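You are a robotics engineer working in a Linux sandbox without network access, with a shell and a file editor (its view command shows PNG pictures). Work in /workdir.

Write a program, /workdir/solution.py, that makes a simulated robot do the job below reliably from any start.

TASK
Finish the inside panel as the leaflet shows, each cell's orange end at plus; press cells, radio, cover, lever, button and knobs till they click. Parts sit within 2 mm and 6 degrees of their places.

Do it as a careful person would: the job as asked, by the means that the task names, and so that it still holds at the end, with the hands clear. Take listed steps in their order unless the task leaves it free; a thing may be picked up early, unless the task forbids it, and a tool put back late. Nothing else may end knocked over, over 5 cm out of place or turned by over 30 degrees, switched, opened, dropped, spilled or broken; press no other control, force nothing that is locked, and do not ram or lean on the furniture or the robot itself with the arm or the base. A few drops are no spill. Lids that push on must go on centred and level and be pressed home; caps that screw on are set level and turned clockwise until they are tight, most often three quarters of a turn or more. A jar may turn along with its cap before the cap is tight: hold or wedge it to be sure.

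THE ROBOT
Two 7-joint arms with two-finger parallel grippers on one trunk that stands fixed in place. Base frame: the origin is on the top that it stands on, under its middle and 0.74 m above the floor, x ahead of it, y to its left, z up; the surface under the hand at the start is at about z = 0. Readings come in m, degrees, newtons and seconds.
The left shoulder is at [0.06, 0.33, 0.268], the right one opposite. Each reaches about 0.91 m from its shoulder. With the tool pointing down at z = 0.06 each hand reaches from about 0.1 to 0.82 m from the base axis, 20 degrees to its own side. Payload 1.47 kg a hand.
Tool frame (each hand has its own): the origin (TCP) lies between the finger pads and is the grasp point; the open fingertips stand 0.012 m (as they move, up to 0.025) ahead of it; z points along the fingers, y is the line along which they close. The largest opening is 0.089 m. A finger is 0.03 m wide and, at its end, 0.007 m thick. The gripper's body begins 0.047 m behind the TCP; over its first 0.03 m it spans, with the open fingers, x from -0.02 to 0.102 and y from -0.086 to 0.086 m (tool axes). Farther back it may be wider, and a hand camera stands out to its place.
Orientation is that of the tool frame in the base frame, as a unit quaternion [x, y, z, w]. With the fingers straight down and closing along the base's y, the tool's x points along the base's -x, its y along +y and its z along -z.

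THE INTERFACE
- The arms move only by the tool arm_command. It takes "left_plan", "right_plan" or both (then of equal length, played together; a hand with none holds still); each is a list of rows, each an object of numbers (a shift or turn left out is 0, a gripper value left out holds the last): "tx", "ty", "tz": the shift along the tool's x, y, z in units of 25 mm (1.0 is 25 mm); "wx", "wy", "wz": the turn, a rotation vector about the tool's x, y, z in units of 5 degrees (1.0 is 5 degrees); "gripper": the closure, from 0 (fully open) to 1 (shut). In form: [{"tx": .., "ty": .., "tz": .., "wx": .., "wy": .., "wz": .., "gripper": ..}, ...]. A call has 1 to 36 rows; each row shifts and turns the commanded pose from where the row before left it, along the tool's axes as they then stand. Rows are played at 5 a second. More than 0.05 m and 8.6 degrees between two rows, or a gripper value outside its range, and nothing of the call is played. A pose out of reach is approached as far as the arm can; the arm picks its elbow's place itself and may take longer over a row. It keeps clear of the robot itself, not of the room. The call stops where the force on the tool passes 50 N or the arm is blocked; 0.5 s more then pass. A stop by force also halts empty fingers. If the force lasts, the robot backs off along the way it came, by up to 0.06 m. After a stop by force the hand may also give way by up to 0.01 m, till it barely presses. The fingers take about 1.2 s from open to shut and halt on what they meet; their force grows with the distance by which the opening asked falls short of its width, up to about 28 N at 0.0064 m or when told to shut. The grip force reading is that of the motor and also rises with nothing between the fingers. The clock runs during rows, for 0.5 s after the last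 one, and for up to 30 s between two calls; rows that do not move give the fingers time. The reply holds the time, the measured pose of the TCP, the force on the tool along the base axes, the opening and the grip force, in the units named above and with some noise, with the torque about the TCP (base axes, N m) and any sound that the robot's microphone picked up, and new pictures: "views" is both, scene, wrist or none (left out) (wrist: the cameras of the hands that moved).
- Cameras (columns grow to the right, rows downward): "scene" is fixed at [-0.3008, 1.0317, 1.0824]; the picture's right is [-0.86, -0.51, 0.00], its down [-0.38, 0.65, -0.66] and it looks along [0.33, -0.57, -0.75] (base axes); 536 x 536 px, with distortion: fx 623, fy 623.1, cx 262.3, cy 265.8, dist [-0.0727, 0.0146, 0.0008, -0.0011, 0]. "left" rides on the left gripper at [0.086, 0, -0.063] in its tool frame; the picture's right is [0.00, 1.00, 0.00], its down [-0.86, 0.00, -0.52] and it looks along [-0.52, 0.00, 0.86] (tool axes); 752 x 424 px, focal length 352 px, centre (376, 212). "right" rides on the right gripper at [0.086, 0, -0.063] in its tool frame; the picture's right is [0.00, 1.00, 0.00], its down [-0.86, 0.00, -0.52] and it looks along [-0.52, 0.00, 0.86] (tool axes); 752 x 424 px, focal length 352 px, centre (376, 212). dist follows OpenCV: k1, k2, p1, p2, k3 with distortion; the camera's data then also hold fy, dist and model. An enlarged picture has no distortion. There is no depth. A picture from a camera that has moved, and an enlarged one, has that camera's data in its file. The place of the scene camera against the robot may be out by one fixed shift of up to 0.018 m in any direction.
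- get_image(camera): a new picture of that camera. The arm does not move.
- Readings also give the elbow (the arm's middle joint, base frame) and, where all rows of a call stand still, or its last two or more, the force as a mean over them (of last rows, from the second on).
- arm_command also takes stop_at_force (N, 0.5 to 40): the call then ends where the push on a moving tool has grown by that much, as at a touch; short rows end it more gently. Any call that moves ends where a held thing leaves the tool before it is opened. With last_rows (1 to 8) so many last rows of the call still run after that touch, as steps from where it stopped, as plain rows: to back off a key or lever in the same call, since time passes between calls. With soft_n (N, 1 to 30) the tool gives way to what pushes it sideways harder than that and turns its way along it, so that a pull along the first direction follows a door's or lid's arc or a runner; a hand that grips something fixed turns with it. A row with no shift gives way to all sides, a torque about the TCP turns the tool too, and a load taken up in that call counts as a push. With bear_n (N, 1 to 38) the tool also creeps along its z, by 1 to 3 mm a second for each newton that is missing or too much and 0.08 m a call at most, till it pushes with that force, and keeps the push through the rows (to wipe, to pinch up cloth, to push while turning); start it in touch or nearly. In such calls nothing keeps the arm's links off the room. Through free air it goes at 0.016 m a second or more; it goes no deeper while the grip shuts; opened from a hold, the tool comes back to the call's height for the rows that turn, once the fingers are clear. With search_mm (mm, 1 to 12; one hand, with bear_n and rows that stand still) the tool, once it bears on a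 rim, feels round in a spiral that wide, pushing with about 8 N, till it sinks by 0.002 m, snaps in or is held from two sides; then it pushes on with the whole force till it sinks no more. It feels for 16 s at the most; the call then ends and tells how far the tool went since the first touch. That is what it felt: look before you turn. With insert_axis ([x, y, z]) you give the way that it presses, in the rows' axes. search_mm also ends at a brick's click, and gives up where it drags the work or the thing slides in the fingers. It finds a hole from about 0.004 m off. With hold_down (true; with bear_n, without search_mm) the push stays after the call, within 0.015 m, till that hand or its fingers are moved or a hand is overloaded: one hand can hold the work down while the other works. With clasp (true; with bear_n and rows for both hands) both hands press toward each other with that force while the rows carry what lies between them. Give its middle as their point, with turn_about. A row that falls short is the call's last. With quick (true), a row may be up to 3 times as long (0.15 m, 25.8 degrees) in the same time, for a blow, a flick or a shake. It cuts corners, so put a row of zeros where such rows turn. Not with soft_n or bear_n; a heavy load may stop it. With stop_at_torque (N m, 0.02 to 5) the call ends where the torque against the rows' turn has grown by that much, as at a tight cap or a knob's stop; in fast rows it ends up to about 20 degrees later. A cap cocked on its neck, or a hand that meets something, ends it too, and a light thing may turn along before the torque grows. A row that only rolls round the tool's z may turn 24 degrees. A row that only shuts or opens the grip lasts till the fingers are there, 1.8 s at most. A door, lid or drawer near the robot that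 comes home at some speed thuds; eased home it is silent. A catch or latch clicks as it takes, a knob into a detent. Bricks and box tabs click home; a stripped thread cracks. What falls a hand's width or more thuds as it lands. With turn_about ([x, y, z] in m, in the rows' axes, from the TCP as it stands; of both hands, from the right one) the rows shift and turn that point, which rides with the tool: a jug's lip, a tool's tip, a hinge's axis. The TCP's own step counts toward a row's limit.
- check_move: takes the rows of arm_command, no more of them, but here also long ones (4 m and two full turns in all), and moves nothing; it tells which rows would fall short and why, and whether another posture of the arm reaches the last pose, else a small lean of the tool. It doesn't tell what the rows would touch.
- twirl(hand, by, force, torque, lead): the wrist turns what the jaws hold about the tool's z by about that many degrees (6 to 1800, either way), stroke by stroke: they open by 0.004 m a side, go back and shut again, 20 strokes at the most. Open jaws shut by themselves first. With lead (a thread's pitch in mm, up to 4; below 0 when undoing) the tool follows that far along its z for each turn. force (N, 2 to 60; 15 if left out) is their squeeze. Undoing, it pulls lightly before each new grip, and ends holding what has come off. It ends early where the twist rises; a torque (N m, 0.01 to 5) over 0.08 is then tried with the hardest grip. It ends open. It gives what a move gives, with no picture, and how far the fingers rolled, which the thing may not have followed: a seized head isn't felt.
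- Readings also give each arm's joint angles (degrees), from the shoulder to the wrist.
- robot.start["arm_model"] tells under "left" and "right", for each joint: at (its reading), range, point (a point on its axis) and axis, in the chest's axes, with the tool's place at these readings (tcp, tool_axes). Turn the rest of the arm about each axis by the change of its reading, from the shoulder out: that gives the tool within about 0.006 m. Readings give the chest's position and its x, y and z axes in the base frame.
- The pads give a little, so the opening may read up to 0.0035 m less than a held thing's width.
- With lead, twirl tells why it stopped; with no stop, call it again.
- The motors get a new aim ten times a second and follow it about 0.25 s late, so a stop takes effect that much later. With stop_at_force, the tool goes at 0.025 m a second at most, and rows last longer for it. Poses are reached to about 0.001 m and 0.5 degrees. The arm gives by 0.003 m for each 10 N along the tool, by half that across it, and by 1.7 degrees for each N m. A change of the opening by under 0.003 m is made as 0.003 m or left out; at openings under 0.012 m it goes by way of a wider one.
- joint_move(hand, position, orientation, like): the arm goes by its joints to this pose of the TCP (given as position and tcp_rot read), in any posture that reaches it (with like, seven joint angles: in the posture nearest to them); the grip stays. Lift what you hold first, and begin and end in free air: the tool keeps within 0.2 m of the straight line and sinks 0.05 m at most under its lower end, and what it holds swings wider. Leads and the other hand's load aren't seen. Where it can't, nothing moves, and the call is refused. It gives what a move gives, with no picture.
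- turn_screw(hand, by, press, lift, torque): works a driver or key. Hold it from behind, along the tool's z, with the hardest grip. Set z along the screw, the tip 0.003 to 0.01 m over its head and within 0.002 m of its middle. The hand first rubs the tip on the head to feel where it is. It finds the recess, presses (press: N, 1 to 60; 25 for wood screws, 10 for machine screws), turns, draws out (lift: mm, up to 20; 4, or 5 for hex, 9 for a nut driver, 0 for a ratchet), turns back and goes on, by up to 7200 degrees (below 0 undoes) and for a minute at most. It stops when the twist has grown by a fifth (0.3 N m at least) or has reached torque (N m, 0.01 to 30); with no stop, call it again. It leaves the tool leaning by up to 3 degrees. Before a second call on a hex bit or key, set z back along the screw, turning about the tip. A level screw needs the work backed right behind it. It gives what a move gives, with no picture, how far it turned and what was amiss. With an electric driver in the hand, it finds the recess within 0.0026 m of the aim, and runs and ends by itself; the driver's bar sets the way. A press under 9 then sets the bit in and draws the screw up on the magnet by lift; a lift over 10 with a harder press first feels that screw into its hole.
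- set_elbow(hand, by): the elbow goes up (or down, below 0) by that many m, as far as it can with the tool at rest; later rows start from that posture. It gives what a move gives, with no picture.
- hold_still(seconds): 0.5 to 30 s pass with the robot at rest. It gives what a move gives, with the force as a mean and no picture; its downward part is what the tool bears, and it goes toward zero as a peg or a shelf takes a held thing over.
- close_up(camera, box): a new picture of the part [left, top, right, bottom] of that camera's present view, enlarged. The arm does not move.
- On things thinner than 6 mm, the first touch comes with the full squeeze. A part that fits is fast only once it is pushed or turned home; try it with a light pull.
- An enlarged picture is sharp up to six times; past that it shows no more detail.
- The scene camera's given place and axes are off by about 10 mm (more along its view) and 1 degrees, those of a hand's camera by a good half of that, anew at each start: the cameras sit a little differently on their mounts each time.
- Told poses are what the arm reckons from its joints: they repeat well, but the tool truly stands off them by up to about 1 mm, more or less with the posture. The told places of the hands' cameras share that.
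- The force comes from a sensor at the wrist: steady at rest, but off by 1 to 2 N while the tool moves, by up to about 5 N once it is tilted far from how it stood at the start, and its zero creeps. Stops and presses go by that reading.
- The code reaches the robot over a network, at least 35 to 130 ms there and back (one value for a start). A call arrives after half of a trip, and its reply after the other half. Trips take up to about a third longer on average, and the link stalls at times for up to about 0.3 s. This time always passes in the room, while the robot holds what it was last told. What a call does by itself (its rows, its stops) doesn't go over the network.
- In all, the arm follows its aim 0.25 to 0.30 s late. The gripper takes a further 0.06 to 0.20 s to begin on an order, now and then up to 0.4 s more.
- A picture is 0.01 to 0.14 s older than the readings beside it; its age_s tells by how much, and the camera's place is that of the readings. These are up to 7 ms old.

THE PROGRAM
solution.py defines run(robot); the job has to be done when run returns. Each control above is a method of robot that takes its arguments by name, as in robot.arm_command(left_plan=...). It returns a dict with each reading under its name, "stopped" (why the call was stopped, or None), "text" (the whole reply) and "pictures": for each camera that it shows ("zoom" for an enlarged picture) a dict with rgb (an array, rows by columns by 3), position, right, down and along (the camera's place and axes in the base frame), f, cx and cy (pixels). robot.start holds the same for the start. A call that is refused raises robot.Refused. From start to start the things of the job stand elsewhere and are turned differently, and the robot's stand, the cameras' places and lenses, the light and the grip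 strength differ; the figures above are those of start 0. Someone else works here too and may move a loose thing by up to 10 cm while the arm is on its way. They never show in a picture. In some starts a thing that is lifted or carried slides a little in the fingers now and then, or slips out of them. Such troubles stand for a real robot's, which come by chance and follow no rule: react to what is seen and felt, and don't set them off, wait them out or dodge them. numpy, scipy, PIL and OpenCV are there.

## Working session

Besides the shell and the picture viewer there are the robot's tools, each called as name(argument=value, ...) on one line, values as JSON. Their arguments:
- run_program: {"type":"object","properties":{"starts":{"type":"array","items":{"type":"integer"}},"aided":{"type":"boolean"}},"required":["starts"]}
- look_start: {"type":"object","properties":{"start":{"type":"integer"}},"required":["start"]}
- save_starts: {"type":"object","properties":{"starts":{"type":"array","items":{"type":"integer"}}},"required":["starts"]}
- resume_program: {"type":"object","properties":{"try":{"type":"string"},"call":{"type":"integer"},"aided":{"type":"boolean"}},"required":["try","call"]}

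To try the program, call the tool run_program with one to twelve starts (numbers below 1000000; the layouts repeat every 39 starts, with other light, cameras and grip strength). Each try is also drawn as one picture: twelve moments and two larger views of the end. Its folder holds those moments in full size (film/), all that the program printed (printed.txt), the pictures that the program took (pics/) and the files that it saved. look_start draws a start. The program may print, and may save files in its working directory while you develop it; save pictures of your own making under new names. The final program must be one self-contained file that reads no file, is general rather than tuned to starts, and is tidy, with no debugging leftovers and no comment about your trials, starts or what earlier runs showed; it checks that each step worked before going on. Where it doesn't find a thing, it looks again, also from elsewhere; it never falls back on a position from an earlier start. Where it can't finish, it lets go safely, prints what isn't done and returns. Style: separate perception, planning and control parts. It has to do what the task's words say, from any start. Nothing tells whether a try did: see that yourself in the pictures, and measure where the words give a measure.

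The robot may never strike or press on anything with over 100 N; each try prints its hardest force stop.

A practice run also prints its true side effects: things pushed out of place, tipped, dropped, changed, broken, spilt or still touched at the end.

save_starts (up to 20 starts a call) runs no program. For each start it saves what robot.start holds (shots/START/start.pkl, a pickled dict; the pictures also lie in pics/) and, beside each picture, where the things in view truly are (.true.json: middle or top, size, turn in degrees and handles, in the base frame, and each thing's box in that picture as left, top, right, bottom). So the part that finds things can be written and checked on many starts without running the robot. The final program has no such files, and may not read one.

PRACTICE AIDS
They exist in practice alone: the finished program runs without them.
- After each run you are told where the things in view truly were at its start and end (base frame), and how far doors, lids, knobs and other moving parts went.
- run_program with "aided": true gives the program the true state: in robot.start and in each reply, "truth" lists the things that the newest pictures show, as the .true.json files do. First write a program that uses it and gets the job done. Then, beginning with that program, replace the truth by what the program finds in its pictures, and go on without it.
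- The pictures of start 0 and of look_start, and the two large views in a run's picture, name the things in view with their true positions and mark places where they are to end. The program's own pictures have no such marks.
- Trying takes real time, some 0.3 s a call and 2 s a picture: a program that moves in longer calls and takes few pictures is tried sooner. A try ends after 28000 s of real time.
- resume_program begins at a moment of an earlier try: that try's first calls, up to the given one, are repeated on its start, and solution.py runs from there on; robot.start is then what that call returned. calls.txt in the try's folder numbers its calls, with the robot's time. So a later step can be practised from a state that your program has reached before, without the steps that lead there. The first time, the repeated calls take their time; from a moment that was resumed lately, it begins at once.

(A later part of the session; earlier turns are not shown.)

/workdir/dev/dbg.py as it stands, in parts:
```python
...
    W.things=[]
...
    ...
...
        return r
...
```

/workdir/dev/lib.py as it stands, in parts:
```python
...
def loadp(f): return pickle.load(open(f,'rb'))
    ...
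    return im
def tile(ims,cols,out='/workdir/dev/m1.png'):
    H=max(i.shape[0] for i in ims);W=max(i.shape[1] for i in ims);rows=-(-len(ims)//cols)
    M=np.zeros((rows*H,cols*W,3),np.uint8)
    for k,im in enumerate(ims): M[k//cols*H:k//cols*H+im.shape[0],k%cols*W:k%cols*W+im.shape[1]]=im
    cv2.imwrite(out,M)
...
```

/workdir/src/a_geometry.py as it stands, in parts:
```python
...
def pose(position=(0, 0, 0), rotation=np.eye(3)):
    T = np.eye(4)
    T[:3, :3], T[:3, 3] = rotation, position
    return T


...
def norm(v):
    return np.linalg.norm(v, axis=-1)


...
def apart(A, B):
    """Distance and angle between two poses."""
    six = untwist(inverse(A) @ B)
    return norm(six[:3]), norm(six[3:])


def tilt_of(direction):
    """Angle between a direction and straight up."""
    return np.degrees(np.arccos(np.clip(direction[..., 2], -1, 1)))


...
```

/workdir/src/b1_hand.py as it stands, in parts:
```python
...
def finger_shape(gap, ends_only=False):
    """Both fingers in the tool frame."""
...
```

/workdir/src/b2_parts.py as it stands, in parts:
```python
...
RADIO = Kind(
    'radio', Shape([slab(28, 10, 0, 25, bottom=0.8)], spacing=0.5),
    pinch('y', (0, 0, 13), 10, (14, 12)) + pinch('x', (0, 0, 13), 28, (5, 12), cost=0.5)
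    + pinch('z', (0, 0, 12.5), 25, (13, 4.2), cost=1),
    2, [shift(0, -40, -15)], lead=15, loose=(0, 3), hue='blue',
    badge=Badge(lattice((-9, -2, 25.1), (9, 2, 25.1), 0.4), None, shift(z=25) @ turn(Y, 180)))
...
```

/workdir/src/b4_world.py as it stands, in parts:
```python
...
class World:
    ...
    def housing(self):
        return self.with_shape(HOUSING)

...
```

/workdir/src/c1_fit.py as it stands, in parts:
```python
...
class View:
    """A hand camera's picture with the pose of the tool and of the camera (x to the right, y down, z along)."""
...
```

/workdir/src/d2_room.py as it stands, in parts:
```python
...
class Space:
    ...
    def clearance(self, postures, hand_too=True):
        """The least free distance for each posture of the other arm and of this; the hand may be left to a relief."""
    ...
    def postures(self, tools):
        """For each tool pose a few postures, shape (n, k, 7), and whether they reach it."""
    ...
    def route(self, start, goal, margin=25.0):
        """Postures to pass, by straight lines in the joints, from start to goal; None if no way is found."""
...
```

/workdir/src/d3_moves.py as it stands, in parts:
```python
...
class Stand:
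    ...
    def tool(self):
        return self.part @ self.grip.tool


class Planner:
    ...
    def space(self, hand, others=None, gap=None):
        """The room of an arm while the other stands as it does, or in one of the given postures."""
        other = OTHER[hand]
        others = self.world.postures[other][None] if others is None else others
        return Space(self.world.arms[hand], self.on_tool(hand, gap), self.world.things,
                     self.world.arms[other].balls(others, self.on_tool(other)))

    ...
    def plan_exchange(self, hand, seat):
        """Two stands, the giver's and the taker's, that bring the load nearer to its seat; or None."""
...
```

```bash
        """Looks at the part and at its socket from just above; the stand comes back with the exact seat."""
        hand, load, world = stand.hand, self.world.loads[stand.hand], self.world
        kind, seat = load.kind, inverse(world.housing.pose) @ stand.part
        self.mover.reach(stand, shift(z=kind.lead + 16) @ stand.tool)
        around = np.r_[carry(self.held(hand), kind.shape.corners), carry(stand.part, kind.shape.corners),
                       carry(world.housing.pose, block((-35, 35), (seat[1, 3],), (0,)))]
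        views = [self.scout.look(hand), self.scout.look(hand, around, 6)]
        before, load.in_tool = load.in_tool, find_in_hand(views[1], views[1].tool, load)
        if not np.less(apart(before, load.in_tool), (2.5, 5)).all():
            raise Setback(f'the {kind.name} has moved in the fingers')
        for view in views:
            view.blockers += [(kind.shape, view.tool @ load.in_tool), (POCKET_WALLS, world.housing.pose)]
        housing, part = find_socket(views, world.housing.pose, seat, next(iter(world.home(kind.base)), None))
        world.place_housing(housing)
        return replace(stand, part=part, grip=Grip(inverse(load.in_tool), load.width))

    def lower(self, stand):
        """Brings the part into its socket as far as the fingers may; returns its height over the seat."""
        hand, kind = stand.hand, self.world.loads[stand.hand].kind
        clicks = self.rig.clicks

        def height():
            return (self.held(hand) - stand.part)[2, 3]

        def push(force, beyond, step):
            self.rig.slide(hand, shift(z=stand.short - beyond) @ stand.tool, step, stop_at_force=force)

        for _ in range(2):
            self.mover.reach(stand, shift(z=kind.lead + 3) @ stand.tool, step=8)
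        push(5, 0 if stand.short else 3, 1.5)
        if height() > max(kind.lead - 2.5, stand.short + 1):
            down = (self.rig.tool(hand)[:3, :3].T @ -Z).tolist()
            self.rig.play(hand, [{}] * 4, bear_n=6, search_mm=3.5, insert_axis=down)
            if height() > kind.lead - 2.5:
                raise Setback(f'the {kind.name} did not find its socket')
            stand = replace(stand, part=shift(*(self.held(hand) - stand.part)[:2, 3]) @ stand.part)
        wants_click = kind.clicks and not stand.short and self.rig.clicks == clicks
        if height() > stand.short + 1 or wants_click:
            push(18, 1 if stand.short else 7, 1.5)
        if height() > max(stand.short + 2, 0.6 * kind.lead):
            raise Setback(f'the {kind.name} jammed in its socket')
        return height()

    def insert(self, stand, seat):
        """Puts the load into its seat and sees to it that it is home."""
        hand, kind = stand.hand, self.world.loads[stand.hand].kind
        self.mover.take_up(stand)
        clicks = self.rig.clicks
        try:
            stand = self.aim(stand)
            height = self.lower(stand)
        except Setback:
            self.rig.slide(hand, shift(z=kind.lead + HOVER) @ stand.tool, step=6)
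            raise
        thing = Thing(kind.shape, stand.part, kind, seat=inverse(self.world.housing.pose) @ stand.part)
        self.world.things.append(thing)
        self.let_go(stand)
        if height > 1.2 or (kind.clicks and self.rig.clicks == clicks):
            self.press(thing, clicks)

    def press(self, thing, clicks):
        """Presses a part home with the shut fingertips, ever harder until it clicks."""
        kind, stand = thing.kind, self.planner.plan_press(thing)
        self.mover.take_up(stand)
        self.mover.reach(stand, shift(z=kind.loose[-1] + 8) @ stand.tool)
        for force, step in ((14, 2), (28, 2), (40, 2), (40, 4)) if kind.clicks else ((8, 2), (22, 2)):
            self.rig.slide(stand.hand, shift(z=-3 - 0.4 * force) @ stand.tool, step, stop_at_force=force)
            height = (self.rig.tool(stand.hand) - stand.tool)[2, 3]
            if (self.rig.clicks > clicks or not kind.clicks) and height < 1.5:
                break
        self.mover.withdraw(stand.hand)
        if abs(height) > 2.2:
            self.world.things.remove(thing)
            self.world.things.append(Patch.of(kind, thing.pose))
            raise Setback(f'the {kind.name} is not home')
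        if kind.clicks and self.rig.clicks == clicks:
            print(f'The {kind.name} is down on its seat, but no click was heard.')
EOF
cat > src/f_job.py <<'EOF'
# ======================================================================================
# The job
# ======================================================================================

class Job:
    ATTEMPTS = 10

    def __init__(self, robot):
        self.world = World(robot.start)
        self.rig, self.planner = Rig(robot, self.world), Planner(self.world)
        self.mover = Mover(self.rig, self.planner)
        self.scout = Scout(self.mover)
        self.fitter = Fitter(self.scout)

    def holder(self):
        return next((hand for hand, load in self.world.loads.items() if load), None)

    def get_bearings(self):
        for hand in OTHER:
            tool = self.rig.tool(hand)
            self.rig.slide(hand, shift(z=max(0, 330 - tool[2, 3])) @ tool, step=40)
        for _ in range(3):
            self.scout.survey()
            if self.world.housing and self.world.with_shape(EASEL):
                return
        if not self.world.housing:
            raise GiveUp('the housing is nowhere to be seen')

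    def advance(self, kind, seat):
        """The next move that brings a part nearer to its seat."""
        hand, place = self.holder(), self.world.housing.pose @ seat
        if not hand:
            self.fitter.take(self.scout.find(kind), place)
        elif not self.world.loads[hand].sound:
            self.fitter.set_down(hand)
        elif stand := self.planner.plan_put(hand, place):
            self.fitter.insert(stand)
        elif stands := self.planner.plan_exchange(hand, place):
            self.fitter.exchange(*stands)
        else:
            self.fitter.set_down(hand)

    def install(self, kind, seat):
        before, self.planner.refused = len(self.world.home(kind)), []
        for _ in range(3 * self.ATTEMPTS):
            try:
                self.advance(kind, seat)
            except Setback as setback:
                print(f'Trying again: {setback}.')
            if len(self.world.home(kind)) > before:
                return
        raise GiveUp(f'the {kind.name} could not be fitted')

    def finish(self):
        """Leaves the hands empty and clear."""
        for step in (lambda: self.holder() and self.fitter.set_down(self.holder()), self.mover.park) * 2:
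            with contextlib.suppress(Setback):
                step()


def run(robot):
    job = Job(robot)
    try:
        job.get_bearings()
        for kind in STEPS:
            for seat in kind.seats:
                job.install(kind, seat)
        print('All parts are fitted.')
    except (GiveUp, Setback) as reason:
        missing = [kind.name for kind in STEPS if len(job.world.home(kind)) < len(kind.seats)]
        print(f'Stopped, as {reason}. Not fitted: {", ".join(missing)}.')
    finally:
        job.finish()
EOF
python3 - <<'EOF'
def sub(f,a,b,n=1):
    s=open(f).read();assert a in s,(f,a);open(f,'w').write(s.replace(a,b,n))
sub('/workdir/src/e4_fitter.py',"def insert(self, stand, seat):","def insert(self, stand):")
sub('/workdir/src/e1_rig.py','''class Rig:''','''class GiveUp(Exception):
    """The job cannot be finished."""


class Rig:''')
sub('/workdir/src/a_geometry.py',"import copy\n","import contextlib\nimport copy\n")
EOF
cat > dev/dbg.py <<'EOF'
# ---- debugging hooks (dev only) ----
import pickle,time,builtins,traceback,os
np.set_printoptions(precision=1,suppress=True,linewidth=200)
_LOG=open('log.txt','w');_S={'n':0,'job':None,'calls':0}
def log(*a):
    j=_S['job'];builtins.print(f"[{_S['calls']} {j.rig.readings.get('clock') if j else 0}]",*a,file=_LOG,flush=True)
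def print(*a,**k): log('PRINT',*a);builtins.print(f"[{_S['calls']}]",*a,flush=True)
_SH={k.name:k.shape for k in STEPS}|dict(HOUSING=HOUSING,FIXTURE=FIXTURE,EASEL=EASEL,PARTS_BOARD=PARTS_BOARD,CELL_BOARD=CELL_BOARD,MAST=MAST,ARM_FOOT=ARM_FOOT,POCKET_WALLS=POCKET_WALLS,AHEAD=AHEAD)
_KD={k.name:k for k in STEPS}
def _nm(s): return next((k for k,v in _SH.items() if v is s),None)
def _draw(view,shape,T,im=None,col=(0,255,0)):
    if im is None: im=(255*(view.rgb/255.)**.6).astype(np.uint8)[:,:,::-1].copy()
    i,rim=shape.seen_from(carry(inverse(T),view.eye));P=carry(T,shape.points[i]);P=P[~view.blocked(P)]
    for u in view.project(P).round().astype(int):
        if 0<=u[0]<im.shape[1] and 0<=u[1]<im.shape[0]: im[u[1],u[0]]=col
    return im
def _save(tag,view,items,extra=None):
    im=None
    for (shape,T),c in zip(items,((0,255,0),(0,0,255),(255,0,255))): im=_draw(view,shape,T,im,c)
    if im is None: im=(255*(view.rgb/255.)**.6).astype(np.uint8)[:,:,::-1].copy()
    name=f"v{_S['calls']:04d}_{tag}".replace(' ','_');cv2.imwrite(name+'.jpg',im,[1,92])
    bl=[(_nm(s) or ('finger',float(s.high[1])),T) for s,T in view.blockers]
    pickle.dump(dict(rgb=cv2.imencode('.png',view.rgb)[1],tool=view.tool,pose=view.pose,focal=view.focal,centre=view.centre,blockers=bl,items=[(_nm(s),T) for s,T in items],state=_state(),extra=extra),open(name+'.pkl','wb'))
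def _state():
    j=_S['job'];W=j.world
    return dict(things=[('patch',t.pose,t.size,t.hues,t.looks,t.shape.high-t.shape.low) if isinstance(t,Patch) else (_nm(t.shape),t.pose,t.seat,t.leaning) for t in W.things],table=W.table,
        loads={h:l and (l.kind.name,l.in_tool,l.width,l.sound) for h,l in W.loads.items()},mounts=j.rig.mounts,ms=j.scout.mount_support,postures=dict(W.postures),gaps=dict(W.gaps),surveys=j.scout.surveys,refused=j.planner.refused)
def _restore(W,s):
    W.things=[]
    for t in s['things']:
        if t[0]=='patch': p=Patch(t[1],t[5][:2],t[3]);p.looks=t[4];W.things.append(p)
        else: W.things.append(Thing(_SH[t[0]],t[1],_KD.get(t[0]),t[2],t[3]))
    W.table=s['table'];W.loads={h:l and Load(_KD[l[0]],*l[1:]) for h,l in s['loads'].items()}
def _wrap(owner,name,after=None,before=None):
    f=getattr(owner,name) if owner else globals()[name]
    def g(*a,**k):
        if before: before(*a,**k)
        t=time.process_time();r=f(*a,**k)
        if after: after(r,time.process_time()-t,*a,**k)
        return r
    setattr(owner,name,g) if owner else globals().__setitem__(name,g)
_note=Rig.note
def _n(s,reply):
    _note(s,reply)
    if _S['job']: _S['calls']+=1
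Rig.note=_n
_call=Rig.call
def _c(s,control,**a):
    try: r=_call(s,control,**a)
    except Setback as e: log('  !!',control,e);raise
    if control in('get_image','close_up'): return r
    h=a.get('hand') or ('left' if 'left_plan' in a else 'right');rows=a.get(h+'_plan',[])
    what=control if control!='arm_command' else (f"grip {rows[0]['gripper']:.2f}" if 'gripper' in rows[0] else f"rows{len(rows)} "+' '.join(f'{k}={v}' for k,v in a.items() if not k.endswith('plan') and k!='insert_axis'))
    log('   ',h[0],what,'p',s.tool(h)[:3,3],'gap',round(s.world.gaps[h],1),'F',s.force(h),(r['stopped'] or '')[:(90 if 'stop_at_force' not in a else 18)],r.get('heard') or '',r['text'][:400] if 'search_mm' in a else '')
    return r
Rig.call=_c
def _st(st): return None if st is None else f"{st.hand} cost {st.cost:.1f} tilt {tilt_of(-st.tool[:3,2]):.0f} w {st.grip.width:.1f} open {st.opened:.0f} short {st.short} grip {untwist(st.grip.tool)}"
for _name in('plan_take','plan_put','plan_set_down','plan_press','plan_look'):
    _wrap(Planner,_name,lambda r,t,*a,_name=_name,**k:log(' ',_name,f'{t:.0f}s',_st(r)))
_wrap(Planner,'plan_exchange',lambda r,t,*a:log('  plan_exchange',f'{t:.0f}s',r and (_st(r[0]),_st(r[1]),r[0].part[:3,3])))
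_wrap(None,'find_mount',lambda r,t,*a:log('  mount',untwist(inverse(CAMERA)@r[0]),round(r[1],2)))
_wrap(Scout,'survey',lambda r,t,s,*a,**k:(log('SURVEY',f'{t:.0f}s',[(_nm(x.shape),x.pose[:2,3].round().tolist()) for x in s.world.furniture[3:]],[(p.pose[:2,3].round().tolist(),p.size.round().tolist()) for p in s.world.patches])))
def _rec(r,t,view,patch,kinds,furn):
    log('  recognise',f'{t:.0f}s',patch.pose[:2,3],patch.size,[k.name for k in kinds],'->',r and (r.kind.name,round(r.quality,2),r.leaning,carry(r.pose,r.kind.shape.middle),round(float(tilt_of(r.pose[:3,2]))),r.kind.badge and round(float(badge_evidence(view,r.kind,r.pose)),1)))
    _save('rec_'+(r.kind.name if r else 'none'),view,[(r.kind.shape,r.pose)] if r else [],dict(patch=(patch.pose,patch.size,patch.hues),kinds=[k.name for k in kinds]))
_wrap(None,'recognise',_rec)
def _conf(r,t,view,thing):
    m=match(view,thing.kind,thing.pose if r is None else r,(.1,)*6,.3)
    log('  confirm',thing.kind.name,None if r is None else untwist(inverse(shift(*thing.middle))@r@inverse(thing.pose)@shift(*thing.middle)),round(m.quality,2),r is not None and carry(r,thing.shape.middle));_save('pre_'+thing.kind.name,view,[(thing.shape,thing.pose if r is None else r)],dict(pose=thing.pose,leaning=thing.leaning))
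_wrap(None,'confirm',_conf)
def _inh(r,t,view,tool,load,slack=1):
    f=fit_shape([(view,load.kind.shape)],tool@r,(.05,)*6,reach=.3);c=shift(z=20)
    log('  in hand',load.kind.name,untwist(inverse(c)@r@inverse(load.in_tool)@c),'sup',round(f.support,2),round(f.outline,2));_save('in_'+load.kind.name,view,[(load.kind.shape,tool@r)],dict(tool=tool,in_tool=load.in_tool,width=load.width,slack=slack))
_wrap(None,'find_in_hand',_inh)
def _sock(r,t,views,housing,seat,base=None):
    f=[round(fit_shape([(v,HOUSING)],r[0],(.02,)*6,reach=.3).support,2) for v in views]
    log('  socket housing moved',untwist(inverse(housing@seat)@r[0]@seat),'sup',f,'base',untwist(inverse(r[0]@seat)@r[1]),'at',r[1][:3,3])
    for k,v in enumerate(views): _save(f'sock{k}',v,[(HOUSING,r[0])],dict(housing=housing,seat=seat))
_wrap(None,'find_socket',_sock)
_wrap(Fitter,'lower',lambda r,t,*a:log('  lowered to',round(r,2)))
_wrap(Fitter,'press',lambda r,t,s,thing,c:log('  pressed; clicks',s.rig.clicks-c))
def _adv(s,kind,seat):
    log('ADVANCE',kind.name);pickle.dump(_state(),open(f"s{_S['calls']:04d}.pkl",'wb'))
_wrap(Job,'advance',before=_adv)
_init=Job.__init__
def _i(s,robot):
    if RESUME and 'arm_model' not in robot.start: robot.start.update({k:v for k,v in pickle.load(open('/workdir/shots/0/start.pkl','rb')).items() if k not in robot.start})
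    _init(s,robot);_S['job']=s
Job.__init__=_i
RESUME=None
if os.path.exists('/workdir/dev/resume.txt'):
    RESUME=open('/workdir/dev/resume.txt').read().strip() or None
if RESUME:
    def _gb(s):
        st=pickle.load(open(RESUME,'rb'));_restore(s.world,st);s.rig.mounts=st['mounts'];s.scout.mount_support=st['ms'];s.scout.surveys=st['surveys'];_S['calls']=int(RESUME[-8:-4])
    Job.get_bearings=_gb
    _inst=Job.install
    def _in(s,kind,seat):
        if len(s.world.home(kind))<=[k is seat for k in kind.seats].index(True): _inst(s,kind,seat)
    Job.install=_in
_run=run
def run(robot):
    t=time.time()
    try: _run(robot)
    except BaseException: log(traceback.format_exc());raise
    finally: print('end clock',_S['job'].rig.readings.get('clock'),'cpu',round(time.process_time()),'wall',round(time.time()-t))
EOF
dev/build.sh dev/dbg.py
```

```text
2311 solution.py
```

run_program(starts=[78])

```text
start 78: the program crashed; ended at 238 s after 124 calls; force stops 0; side effects: none; picture: runs/024_start78/film.png
truly, at the start (base frame, m): cell carrier middle [0.352, 0.03, 0.011], turned -75.0 degrees; return spring cassette middle [0.327, 0.156, 0.009], turned 177.0 degrees; lever spindle middle [0.091, 0.589, 0.025], turned -96.0 degrees; radio module middle [0.373, 0.336, 0.005], turned 11.0 degrees; alkaline cell middle [0.097, -0.002, 0.012], turned -83.0 degrees; alkaline cell middle [0.103, -0.049, 0.012], turned 97.0 degrees; alkaline cell middle [0.109, -0.097, 0.012], turned 97.0 degrees; alkaline cell middle [0.114, -0.145, 0.012], turned -83.0 degrees; cell cover middle [0.474, -0.198, 0.009], turned 94.0 degrees; paddle lever middle [0.371, 0.57, 0.01], turned 160.0 degrees; lever button middle [0.025, 0.247, 0.007], turned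 122.0 degrees; thumb turn knob middle [0.341, 0.437, 0.013], turned -135.0 degrees; privacy turn knob middle [0.299, 0.25, 0.013], turned 165.0 degrees; inside panel leaflet middle [0.547, 0.148, 0.133], turned -95.0 degrees; foam block middle [0.82, -0.11, 0.13]; inside panel housing middle [0.22, 0.2, 0.022], turned -90.0 degrees
truly, at the end (base frame, m): cell carrier middle [0.221, 0.09, 0.038], turned -91.0 degrees; return spring cassette middle [0.327, 0.156, 0.009], turned 177.0 degrees; lever spindle middle [0.091, 0.589, 0.025], turned -96.0 degrees; radio module middle [0.22, 0.16, 0.033], turned 90.0 degrees; alkaline cell middle [0.097, -0.002, 0.012], turned -83.0 degrees; alkaline cell middle [0.103, -0.049, 0.012], turned 97.0 degrees; alkaline cell middle [0.109, -0.097, 0.012], turned 97.0 degrees; alkaline cell middle [0.114, -0.145, 0.012], turned -83.0 degrees; cell cover middle [0.474, -0.198, 0.009], turned 94.0 degrees; paddle lever middle [0.371, 0.57, 0.01], turned 160.0 degrees; lever button middle [0.025, 0.247, 0.007], turned 122.0 degrees; thumb turn knob middle [0.341, 0.437, 0.013], turned -135.0 degrees; privacy turn knob middle [0.299, 0.25, 0.013], turned 165.0 degrees
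[63] Trying again: the right hand did not arrive.
[65] Trying again: the robot refused joint_move: it found no way there; nothing moved.
[117] end clock 237.9 cpu 73 wall 314
Traceback (most recent call last):
  File "solution.py", line 2309, in run
    try: _run(robot)
         ~~~~^^^^^^^
  File "solution.py", line 2197, in run
    job.install(kind, seat)
    ~~~~~~~~~~~^^^^^^^^^^^^
  File "solution.py", line 2177, in install
    self.advance(kind, seat)
    ~~~~~~~~~~~~^^^^^^^^^^^^
  File "solution.py", line 2243, in g
    t=time.process_time();r=f(*a,**k)
                            ~^^^^^^^^
  File "solution.py", line 2167, in advance
    self.fitter.insert(stand)
    ~~~~~~~~~~~~~~~~~~^^^^^^^
  File "solution.py", line 2101, in insert
    stand = self.aim(stand)
  File "solution.py", line 2054, in aim
    kind, seat = load.kind, inverse(world.housing.pose) @ stand.part
                 ^^^^^^^^^
AttributeError: 'NoneType' object has no attribute 'kind'
```

```bash
cd /workdir/runs/024_start78 && cut -c1-260 log.txt | head -150; tail -5 calls.txt
```

```text
[1 0.8]     l rows1  p [397.4 465.7 329.7] gap 88.7 F [ 0.1 -0.1 -0.2]   
[2 1.8]     r rows1  p [462.5   5.5 330. ] gap 88.7 F [0.  0.1 0.1]   
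[3 4.3]     r joint_move p [ 536.  -527.1  347.9] gap 88.7 F [0.1 0.7 0. ]   
[4 7.2]     r joint_move p [ 105.6 -831.1  366. ] gap 88.7 F [0.2 0.5 0.3]   
[5 10.9]     l joint_move p [182.2  -6.  353.2] gap 88.7 F [-0.2  0.2  0. ]   
[7 12.8]     l grip 0.30 p [182.4  -5.9 353.2] gap 61.9 F [-0.2  0.1  0. ]   
[9 14.5]     l grip 0.61 p [182.4  -5.9 353.2] gap 34.8 F [-0.2  0.1  0.1]   
[11 16.0]     l grip 0.86 p [182.4  -5.9 353.2] gap 12.0 F [-0.2  0.1  0.1]   
[12 16.0]   mount [-8.9  0.9 -9.   0.3  0.2  0. ] 0.62
[13 20.1]     l grip 0.00 p [182.4  -5.9 353.2] gap 88.3 F [-0.2  0.2  0.1]   
[14 21.7]     r joint_move p [ 104.1 -830.7  366.1] gap 88.7 F [0.4 0.3 0.1]   
[15 23.7]     l joint_move p [405.4 238.1 353.7] gap 88.3 F [-0.3  0.2 -0.1]   
[17 24.8]     r joint_move p [ 104.1 -830.7  366. ] gap 88.7 F [0.3 0.3 0.2]   
[18 26.7]     l joint_move p [333.4 560.  353.7] gap 88.3 F [0.1 0.2 0.2]   
[20 27.7]     r joint_move p [ 104.2 -830.7  366. ] gap 88.7 F [0.3 0.4 0. ]   
[21 29.7]     l joint_move p [ 28.2 686.1 353.7] gap 88.3 F [0.2 0.  0. ]   
[23 31.4]     l joint_move p [103.7 831.3 366. ] gap 88.3 F [ 0.2  0.  -0.1]   
[24 32.9]     r joint_move p [  28.7 -685.5  352.9] gap 88.7 F [0.5 0.4 0.4]   
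[26 34.6]     r grip 0.30 p [  28.9 -685.7  352.9] gap 61.9 F [0.6 0.6 0.3]   
[28 36.4]     r grip 0.61 p [  28.9 -685.7  352.9] gap 34.8 F [0.7 0.4 0.3]   
[30 38.1]     r grip 0.86 p [  28.9 -685.7  352.9] gap 12.0 F [0.5 0.4 0.3]   
[31 38.1]   mount [-1.4  3.2 -8.5  0.  -0.1 -0.1] 0.6
[32 42.7]     r grip 0.00 p [  28.9 -685.7  352.8] gap 88.3 F [0.5 0.5 0.2]   
[33 45.3]     r joint_move p [ 333.7 -559.9  353.4] gap 88.3 F [ 0.2  0.4 -0.2]   
[35 48.1]     r joint_move p [ 405.6 -237.1  352.8] gap 88.3 F [-0.5  0.3 -0.3]   
[37 50.3]     r joint_move p [182.1   6.5 353.7] gap 88.3 F [-0.4 -0.1 -0.3]   
[38 50.3] SURVEY 17s [('EASEL', [548.0, 148.0]), ('FIXTURE', [219.0, 200.0]), ('HOUSING', [219.0, 200.0]), ('PARTS_BOARD', [115.0, 514.0]), ('CELL_BOARD', [107.0, -75.0])] [([27.0, 249.0], [26.0, 26.0]), ([97.0, -1.0], [17.0, 51.0]), ([102.0, -51.0], [16.0, 49
[38 50.3] ADVANCE radio
[38 50.3]   plan_look 1s left cost 3.7 tilt 5 w 88.8 open 89 short 0.0 grip [407.8 338.  179.4 179.8  -0.    7.9]
[39 65.1]     r joint_move p [ 484.5 -384.4  369.5] gap 88.3 F [-0.2  0.5 -0.2]   
[40 68.2]     r joint_move p [ 105.4 -830.7  366.1] gap 88.3 F [0.3 0.4 0.2]   
[41 70.8]     l joint_move p [407.  337.5 178.9] gap 88.3 F [ 0.4  0.6 -0.4]   
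[42 70.8]   recognise 5s [374. 338.] [28. 32.] ['radio', 'thumb knob'] -> ('radio', np.float64(0.95), False, array([373.6, 336.3,   5. ]), 90, 0.6)
[42 70.8]   plan_take 4s left cost 13.9 tilt 0 w 28.0 open 42 short 0.0 grip [ -0.  -20.8  -3.  -69.3  69.3  69.3]
[43 81.4]     l grip 0.53 p [407.3 338.  179.1] gap 42.0 F [ 0.1  0.3 -0.3]   
[44 83.0]     r joint_move p [ 104.3 -831.3  366.3] gap 88.3 F [0.3 0.5 0.2]   
[45 84.1]     l joint_move p [389. 339.  86.] gap 42.0 F [ 0.   0.4 -0.2]   
[46 84.1]   confirm radio [-0.4 -0.2 -0.1 -0.  -0.1 -0.1] 0.88 [373.2 336.2   4.9]
[47 86.0]     l rows4  p [387.2 339.5  61.4] gap 42.0 F [ 0.1  0.3 -0.2]   
[48 88.4]     l rows9 stop_at_force=6 p [389.3 338.9  25.4] gap 42.0 F [-0.1  0.4 -0.4]   
[49 90.1]     l grip 1.00 p [389.  338.7  25.3] gap 27.9 F [-0.1  0.2  0. ]   
[50 92.1]     l rows7  p [389.1 338.6  81.1] gap 27.9 F [-0.1  0.4 -0.6]   
[51 92.1]   in hand radio [-0.7  0.4  0.5 -0.2  0.2  0.1] sup 0.73 0.74
[51 92.1] ADVANCE radio
[51 92.1]   plan_put 0s None
[51 92.1]   plan_exchange 6s ('left cost 0.0 tilt 51 w 27.9 open 36 short 0.0 grip [ -0.1 -20.8  -4.4 -69.2  69.2  69.2]', 'right cost 0.0 tilt 44 w 10.0 open 18 short 0.0 grip [ -0.    0.   40.9 180.    0.    0. ]', array([ 258.4, -191.6,  175.8]))
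[52 99.8]     r joint_move p [ 104.4 -831.3  366.3] gap 88.3 F [0.4 0.6 0.3]   
[53 102.6]     l joint_move p [420.2  77.2 118.7] gap 27.9 F [-0.3  0.4 -0.4]   
[53 102.6]   !! joint_move the robot refused joint_move: it found no way there; nothing moved
[53 102.6]   !! joint_move the robot refused joint_move: it found no way there; nothing moved
[54 104.0]     l joint_move p [400.9   7.2 134.1] gap 27.9 F [0.4 1.4 0. ]   
[55 105.2]     l joint_move p [365.7 -62.3 150.4] gap 27.9 F [ 1.5  1.  -0.3]   
[56 107.2]     l joint_move p [ 250.6 -174.7  185.4] gap 27.9 F [-0.8  0.4 -0.1]   
[57 109.0]     r grip 0.80 p [ 104.4 -831.3  366.2] gap 18.1 F [0.4 0.5 0.2]   
[58 111.4]     r joint_move p [ 370.  -555.5  274.7] gap 18.1 F [-0.3  0.1  0. ]   
[59 113.7]     r joint_move p [ 313.7 -233.1  249. ] gap 18.1 F [0.  0.1 1.9]   
[60 113.7]   in hand radio [ 0.1 -1.2 -1.4  0.  -0.2 -1. ] sup 0.91 0.91
[61 115.7]     r rows4  p [ 301.2 -224.4  231.1] gap 18.1 F [ 0.1 -0.1  1.6]   
[62 116.5]     r grip 0.80 p [ 301.3 -224.4  231.2] gap 18.1 F [ 0.2 -0.2  1.6]   
[63 118.3]     r rows6  p [ 335.8 -248.8  274. ] gap 18.1 F [ 0.1 -0.1  1.4]   
[63 118.3] PRINT Trying again: the right hand did not arrive.
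[63 118.3] ADVANCE radio
[63 118.3]   plan_put 0s None
[63 118.3]   plan_exchange 7s ('left cost 0.0 tilt 26 w 27.9 open 36 short 0.0 grip [ -0.1 -20.8  -4.4 -69.2  69.2  69.2]', 'right cost 0.0 tilt 64 w 10.0 open 18 short 0.0 grip [ -0.    0.   40.9 180.    0.    0. ]', array([340.1,  79.2, 142.1]))
[64 128.0]     r joint_move p [ 371.2 -568.7  286.9] gap 18.1 F [-0.2  0.   0.1]   
[65 130.4]     r joint_move p [ 103.6 -831.2  366.2] gap 18.1 F [0.5 0.4 0.1]   
[65 130.4]   !! joint_move the robot refused joint_move: it found no way there; nothing moved
[65 130.4]   !! joint_move the robot refused joint_move: it found no way there; nothing moved
[65 130.4]   !! joint_move the robot refused joint_move: it found no way there; nothing moved
[65 130.4] PRINT Trying again: the robot refused joint_move: it found no way there; nothing moved.
[65 130.4] ADVANCE radio
[65 130.4]   plan_put 0s None
[65 130.4]   plan_exchange 7s ('left cost 0.0 tilt 57 w 27.9 open 36 short 0.0 grip [ -0.1 -20.8  -4.4 -69.2  69.2  69.2]', 'right cost 0.0 tilt 35 w 10.0 open 18 short 0.0 grip [ -0.    0.   40.9 180.    0.    0. ]', array([340.6, 190.6, 170.9]))
[66 138.3]     r joint_move p [ 104.1 -831.1  366.1] gap 18.1 F [0.5 0.5 0.1]   
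[66 138.3]   !! joint_move the robot refused joint_move: it found no way there; nothing moved
[66 138.3]   !! joint_move the robot refused joint_move: it found no way there; nothing moved
[67 140.7]     l joint_move p [351.2 -92.3 152.3] gap 27.9 F [-0.9  0.  -0.3]   
[68 142.0]     l joint_move p [406.4   9.2 128.8] gap 27.9 F [-0.2  0.2 -0.4]   
[69 143.9]     l joint_move p [389.  179.7 123.1] gap 27.9 F [-0.2  0.1 -0.5]   
[70 146.9]     l joint_move p [353.3 206.3 178.7] gap 27.9 F [-0.9 -0.1  0. ]   
[71 150.8]     r joint_move p [ 584.8 -466.2  422.5] gap 18.1 F [-0.4  1.1 -0.7]   
[72 153.9]     r joint_move p [323.  134.7 253. ] gap 18.1 F [-0.6  0.1  0. ]   
[73 153.9]   in hand radio [-0.1 -0.6 -0.6  0.  -0.6 -0.3] sup 0.9 0.9
[74 155.9]     r rows4  p [328.1 149.3 234.6] gap 18.1 F [-0.5  0.2  0.1]   
[75 158.5]     r rows10 stop_at_force=4 p [333.4 168.8 204.8] gap 18.1 F [-0.6  0.2  0.2]   
[76 160.7]     r grip 1.00 p [333.1 168.4 204.6] gap 10.1 F [0.8 0.7 0. ]   
[77 161.9]     l grip 0.60 p [353.4 205.6 178.6] gap 35.9 F [-0.9 -0.3  0.3]   
[78 163.9]     l rows7  p [387.  243.4 211. ] gap 35.9 F [-1.  -0.2  0.3]   
[79 163.9]   in hand radio [-0.6 -0.4  0.4  0.1  0.8 -1. ] sup 0.9 0.91
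[79 163.9] ADVANCE radio
[79 163.9]   plan_put 0s right cost 0.1 tilt 1 w 10.1 open 14 short 0 grip [  1.    0.3  41.5 179.9  -1.5  -1.3]
[80 167.2]     l joint_move p [386.2 583.4 243.5] gap 35.9 F [-0.4  0.1 -0.3]   
[81 168.9]     l joint_move p [102.8 830.6 366.6] gap 35.9 F [ 0.1  0.  -0.4]   
[82 170.4]     r joint_move p [218.5 159.6 104.4] gap 10.1 F [-0.1  0.3  0.1]   
[83 171.7]     r rows3  p [218.9 159.2  90.5] gap 10.1 F [0.  0.1 0.2]   
[85 171.7]   in hand radio [ 0.  -0.1  0.  -0.1  0.   0.6] sup 0.87 0.86
[85 171.7]   socket housing moved [-1.2 -0.3  0.4  0.   0.  -1. ] sup [np.float64(0.53), np.float64(0.53)] base [ 0. -0.  0.  0. -0.  0.] at [221.1 160.1  18.5]
[86 173.8]     r rows3  p [220.5 159.5  78.4] gap 10.1 F [-0.2  0.2  0.2]   
[87 174.9]     r rows2  p [220.2 160.2  77.3] gap 10.1 F [-0.1  0.2  0.1]   
[88 176.6]     r rows14 stop_at_force=5 p [220.1 160.5  75.1] gap 10.1 F [-0.2  0.2  0.3] stopped in row 5 (  
[89 180.1]     r rows4 bear_n=6 search_mm=3.5 p [219.4 159.9  66. ] gap 10.1 F [0.  0.2 1.2] stopped in row 4 (right hand): it sank and bears again, or is held from two sides; the com  clock: 180.1
left_position: [0.1039, 0.8306, 0.3657]
left_tcp_rot: [0.73, 0.669, 0.101, -0.094]
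left_contact_force: [0.1, 0.0, -0.6]
left_mean force: [0.13, 0.02, -0.57]
left_wrist_torque: [0.03, 0.03, 0.02]
left_finger_gap: 0.0359
left_grip_force: 0.0
left_joint angles: [-81.1, -8.0, -3.5, 108.0, -0.8, 64.2, 0.6]
left_elbow: [0.0589, 0.3409, 0.5648]
right_position: [0.2194, 0.1599, 0.066]
right_t
[90 182.6]     r rows9 stop_at_force=18 p [219.6 160.5  61.1] gap 10.1 F [-2.4 -6.1 15.9]  snap 
[90 182.6]   lowered to 1.12
[91 184.2]     r grip 0.84 p [219.4 160.1  61. ] gap 14.1 F [-0.1  0.   0.3]   
[92 185.8]     r rows5  p [219.3 159.8 108.4] gap 14.1 F [-0.1  0.2 -0.1]   
[92 185.8] ADVANCE carrier
[92 185.8]   plan_look 1s right cost 3.8 tilt 5 w 88.8 open 89 short 0.0 grip [ 324.1   46.9  179.4  -45.3 -169.2   -2. ]
[93 188.7]     r grip 0.00 p [219.2 159.8 108.4] gap 88.7 F [-0.1  0.4 -0.1]   
[94 190.3]     l joint_move p [103.4 831.5 365.6] gap 35.9 F [ 0.   0.1 -0.5]   
[95 191.5]     r joint_move p [323.9  47.3 179.2] gap 88.7 F [-0.2  0.1  0.1]   
[96 191.5]   recognise 9s [353.4  30.1] [71.8 98.9] ['cover', 'carrier'] -> ('carrier', np.float64(0.84), False, array([351.4,  30.6,  10.4]), 0, 1.4)
[97 191.5]   recognise 4s [328.5 156.5] [36.8 38.2] ['cassette'] -> ('cassette', np.float64(0.88), False, array([326.3, 156.5,   9.1]), 0, None)
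[97 191.5]   plan_take 1s right cost 8.1 tilt 0 w 58.0 open 72 short 0.0 grip [  -0.    -0.    34.2 -127.3 -127.3   -0. ]
[98 207.2]     r grip 0.19 p [324.2  47.4 179.3] gap 71.6 F [-0.1  0.3  0.2]   
[99 208.0]     l joint_move p [103.4 831.5 365.7] gap 35.9 F [ 0.1 -0.1 -0.6]   
[100 209.8]     r joint_move p [351.1  30.6  93.8] gap 71.6 F [0.1 0.2 0. ]   
[101 209.8]   confirm carrier [ 0.3  0.1 -0.   0.2 -0.2  0.1] 0.94 [351.7  30.7  10.4]
[102 211.7]     r rows3  p [352.4  29.9  70.7] gap 71.6 F [-0.1  0.4  0.1]   
[103 214.3]     r rows10 stop_at_force=6 p [352.2  30.7  34.9] gap 71.6 F [-0.1  0.5  0. ]   
[104 216.0]     r grip 1.00 p [352.3  30.7  34.7] gap 58.0 F [0.1 0.5 0.1]   
[105 218.0]     r rows7  p [352.   31.2  90.4] gap 58.0 F [ 0.1  0.3 -0.2]   
[106 218.0]   in hand carrier [-0.5  0.7  0.3 -0.2  0.1 -0. ] sup 0.7 0.8
[106 218.0] ADVANCE carrier
[106 218.0]   plan_put 0s right cost 1.0 tilt 0 w 58.0 open 62 short 2 grip [   0.     0.5   34.9 -127.3 -127.2    0.1]
[107 219.8]     l joint_move p [103.4 831.5 365.7] gap 35.9 F [ 0.1 -0.1 -0.6]   
[108 221.4]     r joint_move p [313.5  65.1 107. ] gap 58.0 F [-0.1  0.2 -0.2]   
[110 225.7]   !! joint_move the carrier slipped in or out of the fingers
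[111 226.6]     r joint_move p [221.   90.6  98.7] gap 0.0 F [0.  0.5 0.1]   
[112 227.5]     r joint_move p [221.1  90.7  97.7] gap 0.0 F [0.1 0.4 0.1]   
[113 228.3]     l joint_move p [103.4 831.5 365.7] gap 35.9 F [ 0.  -0.1 -0.6]   
[114 232.5]     r joint_move p [ 562.2 -398.8  445.1] gap 0.0 F [-0.2  0.7 -0.4]   
[115 235.4]     r joint_move p [ 106.  -830.5  365.5] gap 0.0 F [0.4 0.6 0.2]   
[116 236.3]     l joint_move p [103.4 831.5 365.7] gap 35.9 F [ 0.  -0.1 -0.6]   
[117 237.9]     r joint_move p [ 104.  -831.2  365.8] gap 0.0 F [0.2 0.7 0.2]   
[117 237.9] Traceback (most recent call last):
  File "solution.py", line 2309, in run
    try: _run(robot)
         ~~~~^^^^^^^
  File "solution.py", line 2197, in run
113 228.3 s joint_move
114 232.5 s joint_move
115 235.4 s joint_move
116 236.3 s joint_move
117 237.9 s joint_move
```

```bash
cd /workdir/runs/024_start78 && ls | head -40; sed -n 50,72p calls.txt; cat > /workdir/dev/mj.py <<'EOF'
import sys,cv2,glob,numpy as np
cols,sc=int(sys.argv[1]),float(sys.argv[2]);fs=[f for a in sys.argv[3:] for f in sorted(glob.glob(a))]
ims=[cv2.resize(cv2.imread(f),None,fx=sc,fy=sc,interpolation=cv2.INTER_AREA) for f in fs]
H=max(i.shape[0] for i in ims);W=max(i.shape[1] for i in ims);M=np.zeros((-(-len(ims)//cols)*H,cols*W,3),np.uint8)
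for k,(im,f) in enumerate(zip(ims,fs)):
    cv2.putText(im,f.split('start')[-1][:-4],(3,14),0,.45,(0,255,255),1);M[k//cols*H:k//cols*H+im.shape[0],k%cols*W:k%cols*W+im.shape[1]]=im
cv2.imwrite('/workdir/dev/m1.png',M)
EOF
python3 /workdir/dev/mj.py 2 1 v0085_sock*.jpg v0085_in*.jpg v0046*.jpg
```

```text
calls.txt
film
film.png
log.txt
pics
printed.txt
s0038.pkl
s0051.pkl
s0063.pkl
s0065.pkl
s0079.pkl
s0092.pkl
s0106.pkl
solution.py
v0042_rec_radio.jpg
v0042_rec_radio.pkl
v0046_pre_radio.jpg
v0046_pre_radio.pkl
v0051_in_radio.jpg
v0051_in_radio.pkl
v0060_in_radio.jpg
v0060_in_radio.pkl
v0073_in_radio.jpg
v0073_in_radio.pkl
v0079_in_radio.jpg
v0079_in_radio.pkl
v0085_in_radio.jpg
v0085_in_radio.pkl
v0085_sock0.jpg
v0085_sock0.pkl
v0085_sock1.jpg
v0085_sock1.pkl
v0096_rec_carrier.jpg
v0096_rec_carrier.pkl
v0097_rec_cassette.jpg
v0097_rec_cassette.pkl
v0101_pre_carrier.jpg
v0101_pre_carrier.pkl
v0106_in_carrier.jpg
v0106_in_carrier.pkl
50 92.1 s arm_command
51 92.2 s close_up
52 99.8 s joint_move
53 102.6 s joint_move
54 104.0 s joint_move
55 105.2 s joint_move
56 107.2 s joint_move
57 109.0 s arm_command
58 111.4 s joint_move
59 113.7 s joint_move
60 113.8 s close_up
61 115.7 s arm_command
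62 116.5 s arm_command
63 118.3 s arm_command
64 128.0 s joint_move
65 130.4 s joint_move
66 138.3 s joint_move
67 140.7 s joint_move
68 142.0 s joint_move
69 143.9 s joint_move
70 146.9 s joint_move
71 150.8 s joint_move
72 153.9 s joint_move
```

View /workdir/dev/m1.png

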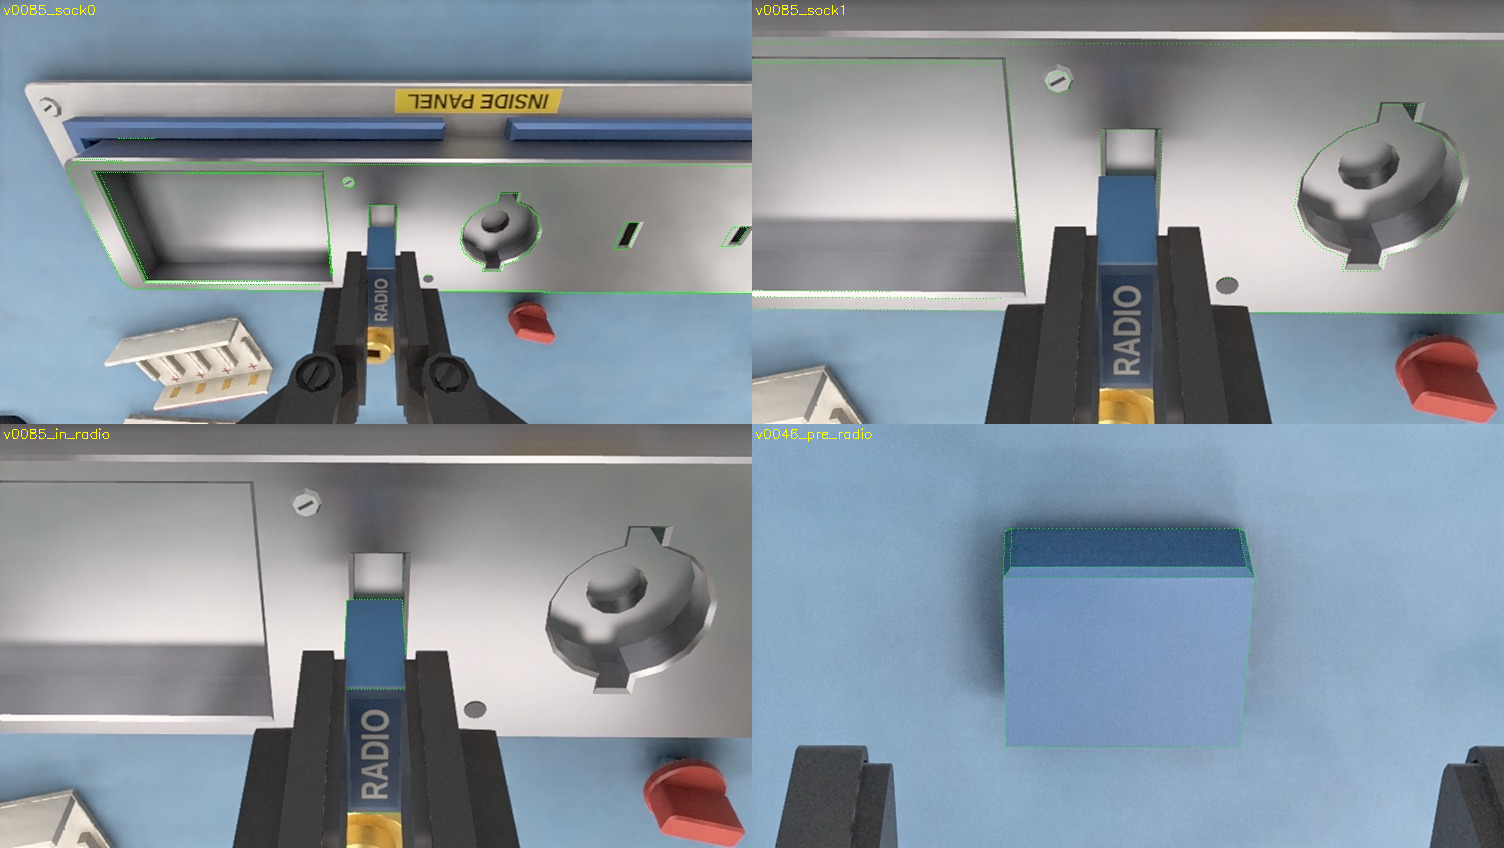

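```bash
cd /workdir && cat >> dev/lib.py <<'EOF'
def _dbg():
    s=open('/workdir/dev/dbg.py').read();g=globals()
    exec(s[s.index('_SH='):s.index('def _draw')],g);exec(s[s.index('def _restore'):s.index('def _wrap')],g)
def wload(f):
    """world+planner from a state or view pickle"""
    _dbg();d=loadp(glob.glob(f)[0]);s=d.get('state',d);W=World(loadp('/workdir/shots/0/start.pkl'));_restore(W,s);W.postures=s['postures'];W.gaps=s['gaps'];P=Planner(W);P.refused=s['refused']
    if 'rgb' not in d: return W,P
    v=View.__new__(View);v.tool,v.pose,v.focal,v.centre,v.rgb=d['tool'],d['pose'],d['focal'],d['centre'],cv2.imdecode(d['rgb'],1);v.size=np.array(v.rgb.shape[1::-1])
    v.blockers=[(_SH[n] if isinstance(n,str) else finger_shape(round(2*(n[1]-18))),T) for n,T in d['blockers']]
    return W,P,v,d
EOF
cat > /tmp/z.py <<'EOF'
exec(open('/workdir/dev/lib.py').read())
for f in('s0051','s0063','s0065'):
    W,P=wload(f'runs/024_start78/{f}.pkl');g,t=P.plan_exchange('left',W.housing.pose@RADIO.seats[0]);W.postures['right']=g.rest
    q=W.postures['left'];print(f,q,g.part[:3,3])
    for w in P.space('left').route(q,g.before):
        line=np.linspace(q,w,9);T=W.arms['left'].tool(line);ch=np.linspace(T[0,:3,3],T[-1,:3,3],9)
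        print('  ',w,'dev',norm(T[:,:3,3]-ch).max().round(),'z',T[:,2,3].round(),'rot',round(apart(T[0],T[-1])[1]),'tilt',tilt_of(-T[:,:3,2]).round(),'clear',P.space('left').clearance(line)[0].min().round());q=w
print(W.arms['left'].limits)
EOF
OMP_NUM_THREADS=1 python3 /tmp/z.py
```

```text
s0051 [ -3.3 -11.5   1.9 157.    0.6  33.9   8.8] [ 258.45 -191.61  175.84]
   [ 34.24  -5.47   0.4  154.42  -4.03   6.25 -70.02] dev 30.0 z [ 81.  84.  87.  91.  95. 101. 106. 112. 119.] rot 121 tilt [ 1.  4.  7. 10. 13. 16. 19. 22. 25.] clear 29.0
   [  69.08    5.35   -1.84  148.57   -6.4   -25.19 -153.72] dev 32.0 z [119. 126. 133. 141. 150. 158. 167. 176. 186.] rot 116 tilt [25. 28. 31. 35. 38. 41. 45. 48. 51.] clear 41.0
s0063 [  66.9    5.4    0.4  148.4   -6.4  -24.9 -153.7] [340.07  79.15 142.14]
   [ 34.89 -25.27  -0.17 159.79  36.15  31.11  99.35] dev 72.0 z [185. 181. 176. 171. 166. 161. 158. 157. 159.] rot 44 tilt [51. 47. 42. 37. 33. 29. 26. 25. 26.] clear 79.0
s0065 [  66.9    5.4    0.4  148.4   -6.4  -24.9 -153.7] [340.57 190.58 170.89]
   [ 20.16  -7.9   -1.26 143.88  15.02  49.53 -61.98] dev 90.0 z [185. 168. 152. 139. 128. 121. 118. 118. 123.] rot 164 tilt [51. 44. 37. 30. 23. 16. 10.  8. 12.] clear 42.0
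   [ -4.19   6.31   0.1  128.29  35.31  93.06  43.42] dev 23.0 z [123. 122. 123. 126. 132. 140. 151. 164. 179.] rot 136 tilt [12. 17. 23. 28. 34. 40. 45. 51. 57.] clear 31.0
[[-175.  175.]
 [-116.  118.]
 [-175.  175.]
 [  -3.  181.]
 [-175.  175.]
 [ -95.  178.]
 [-175.  175.]]
```

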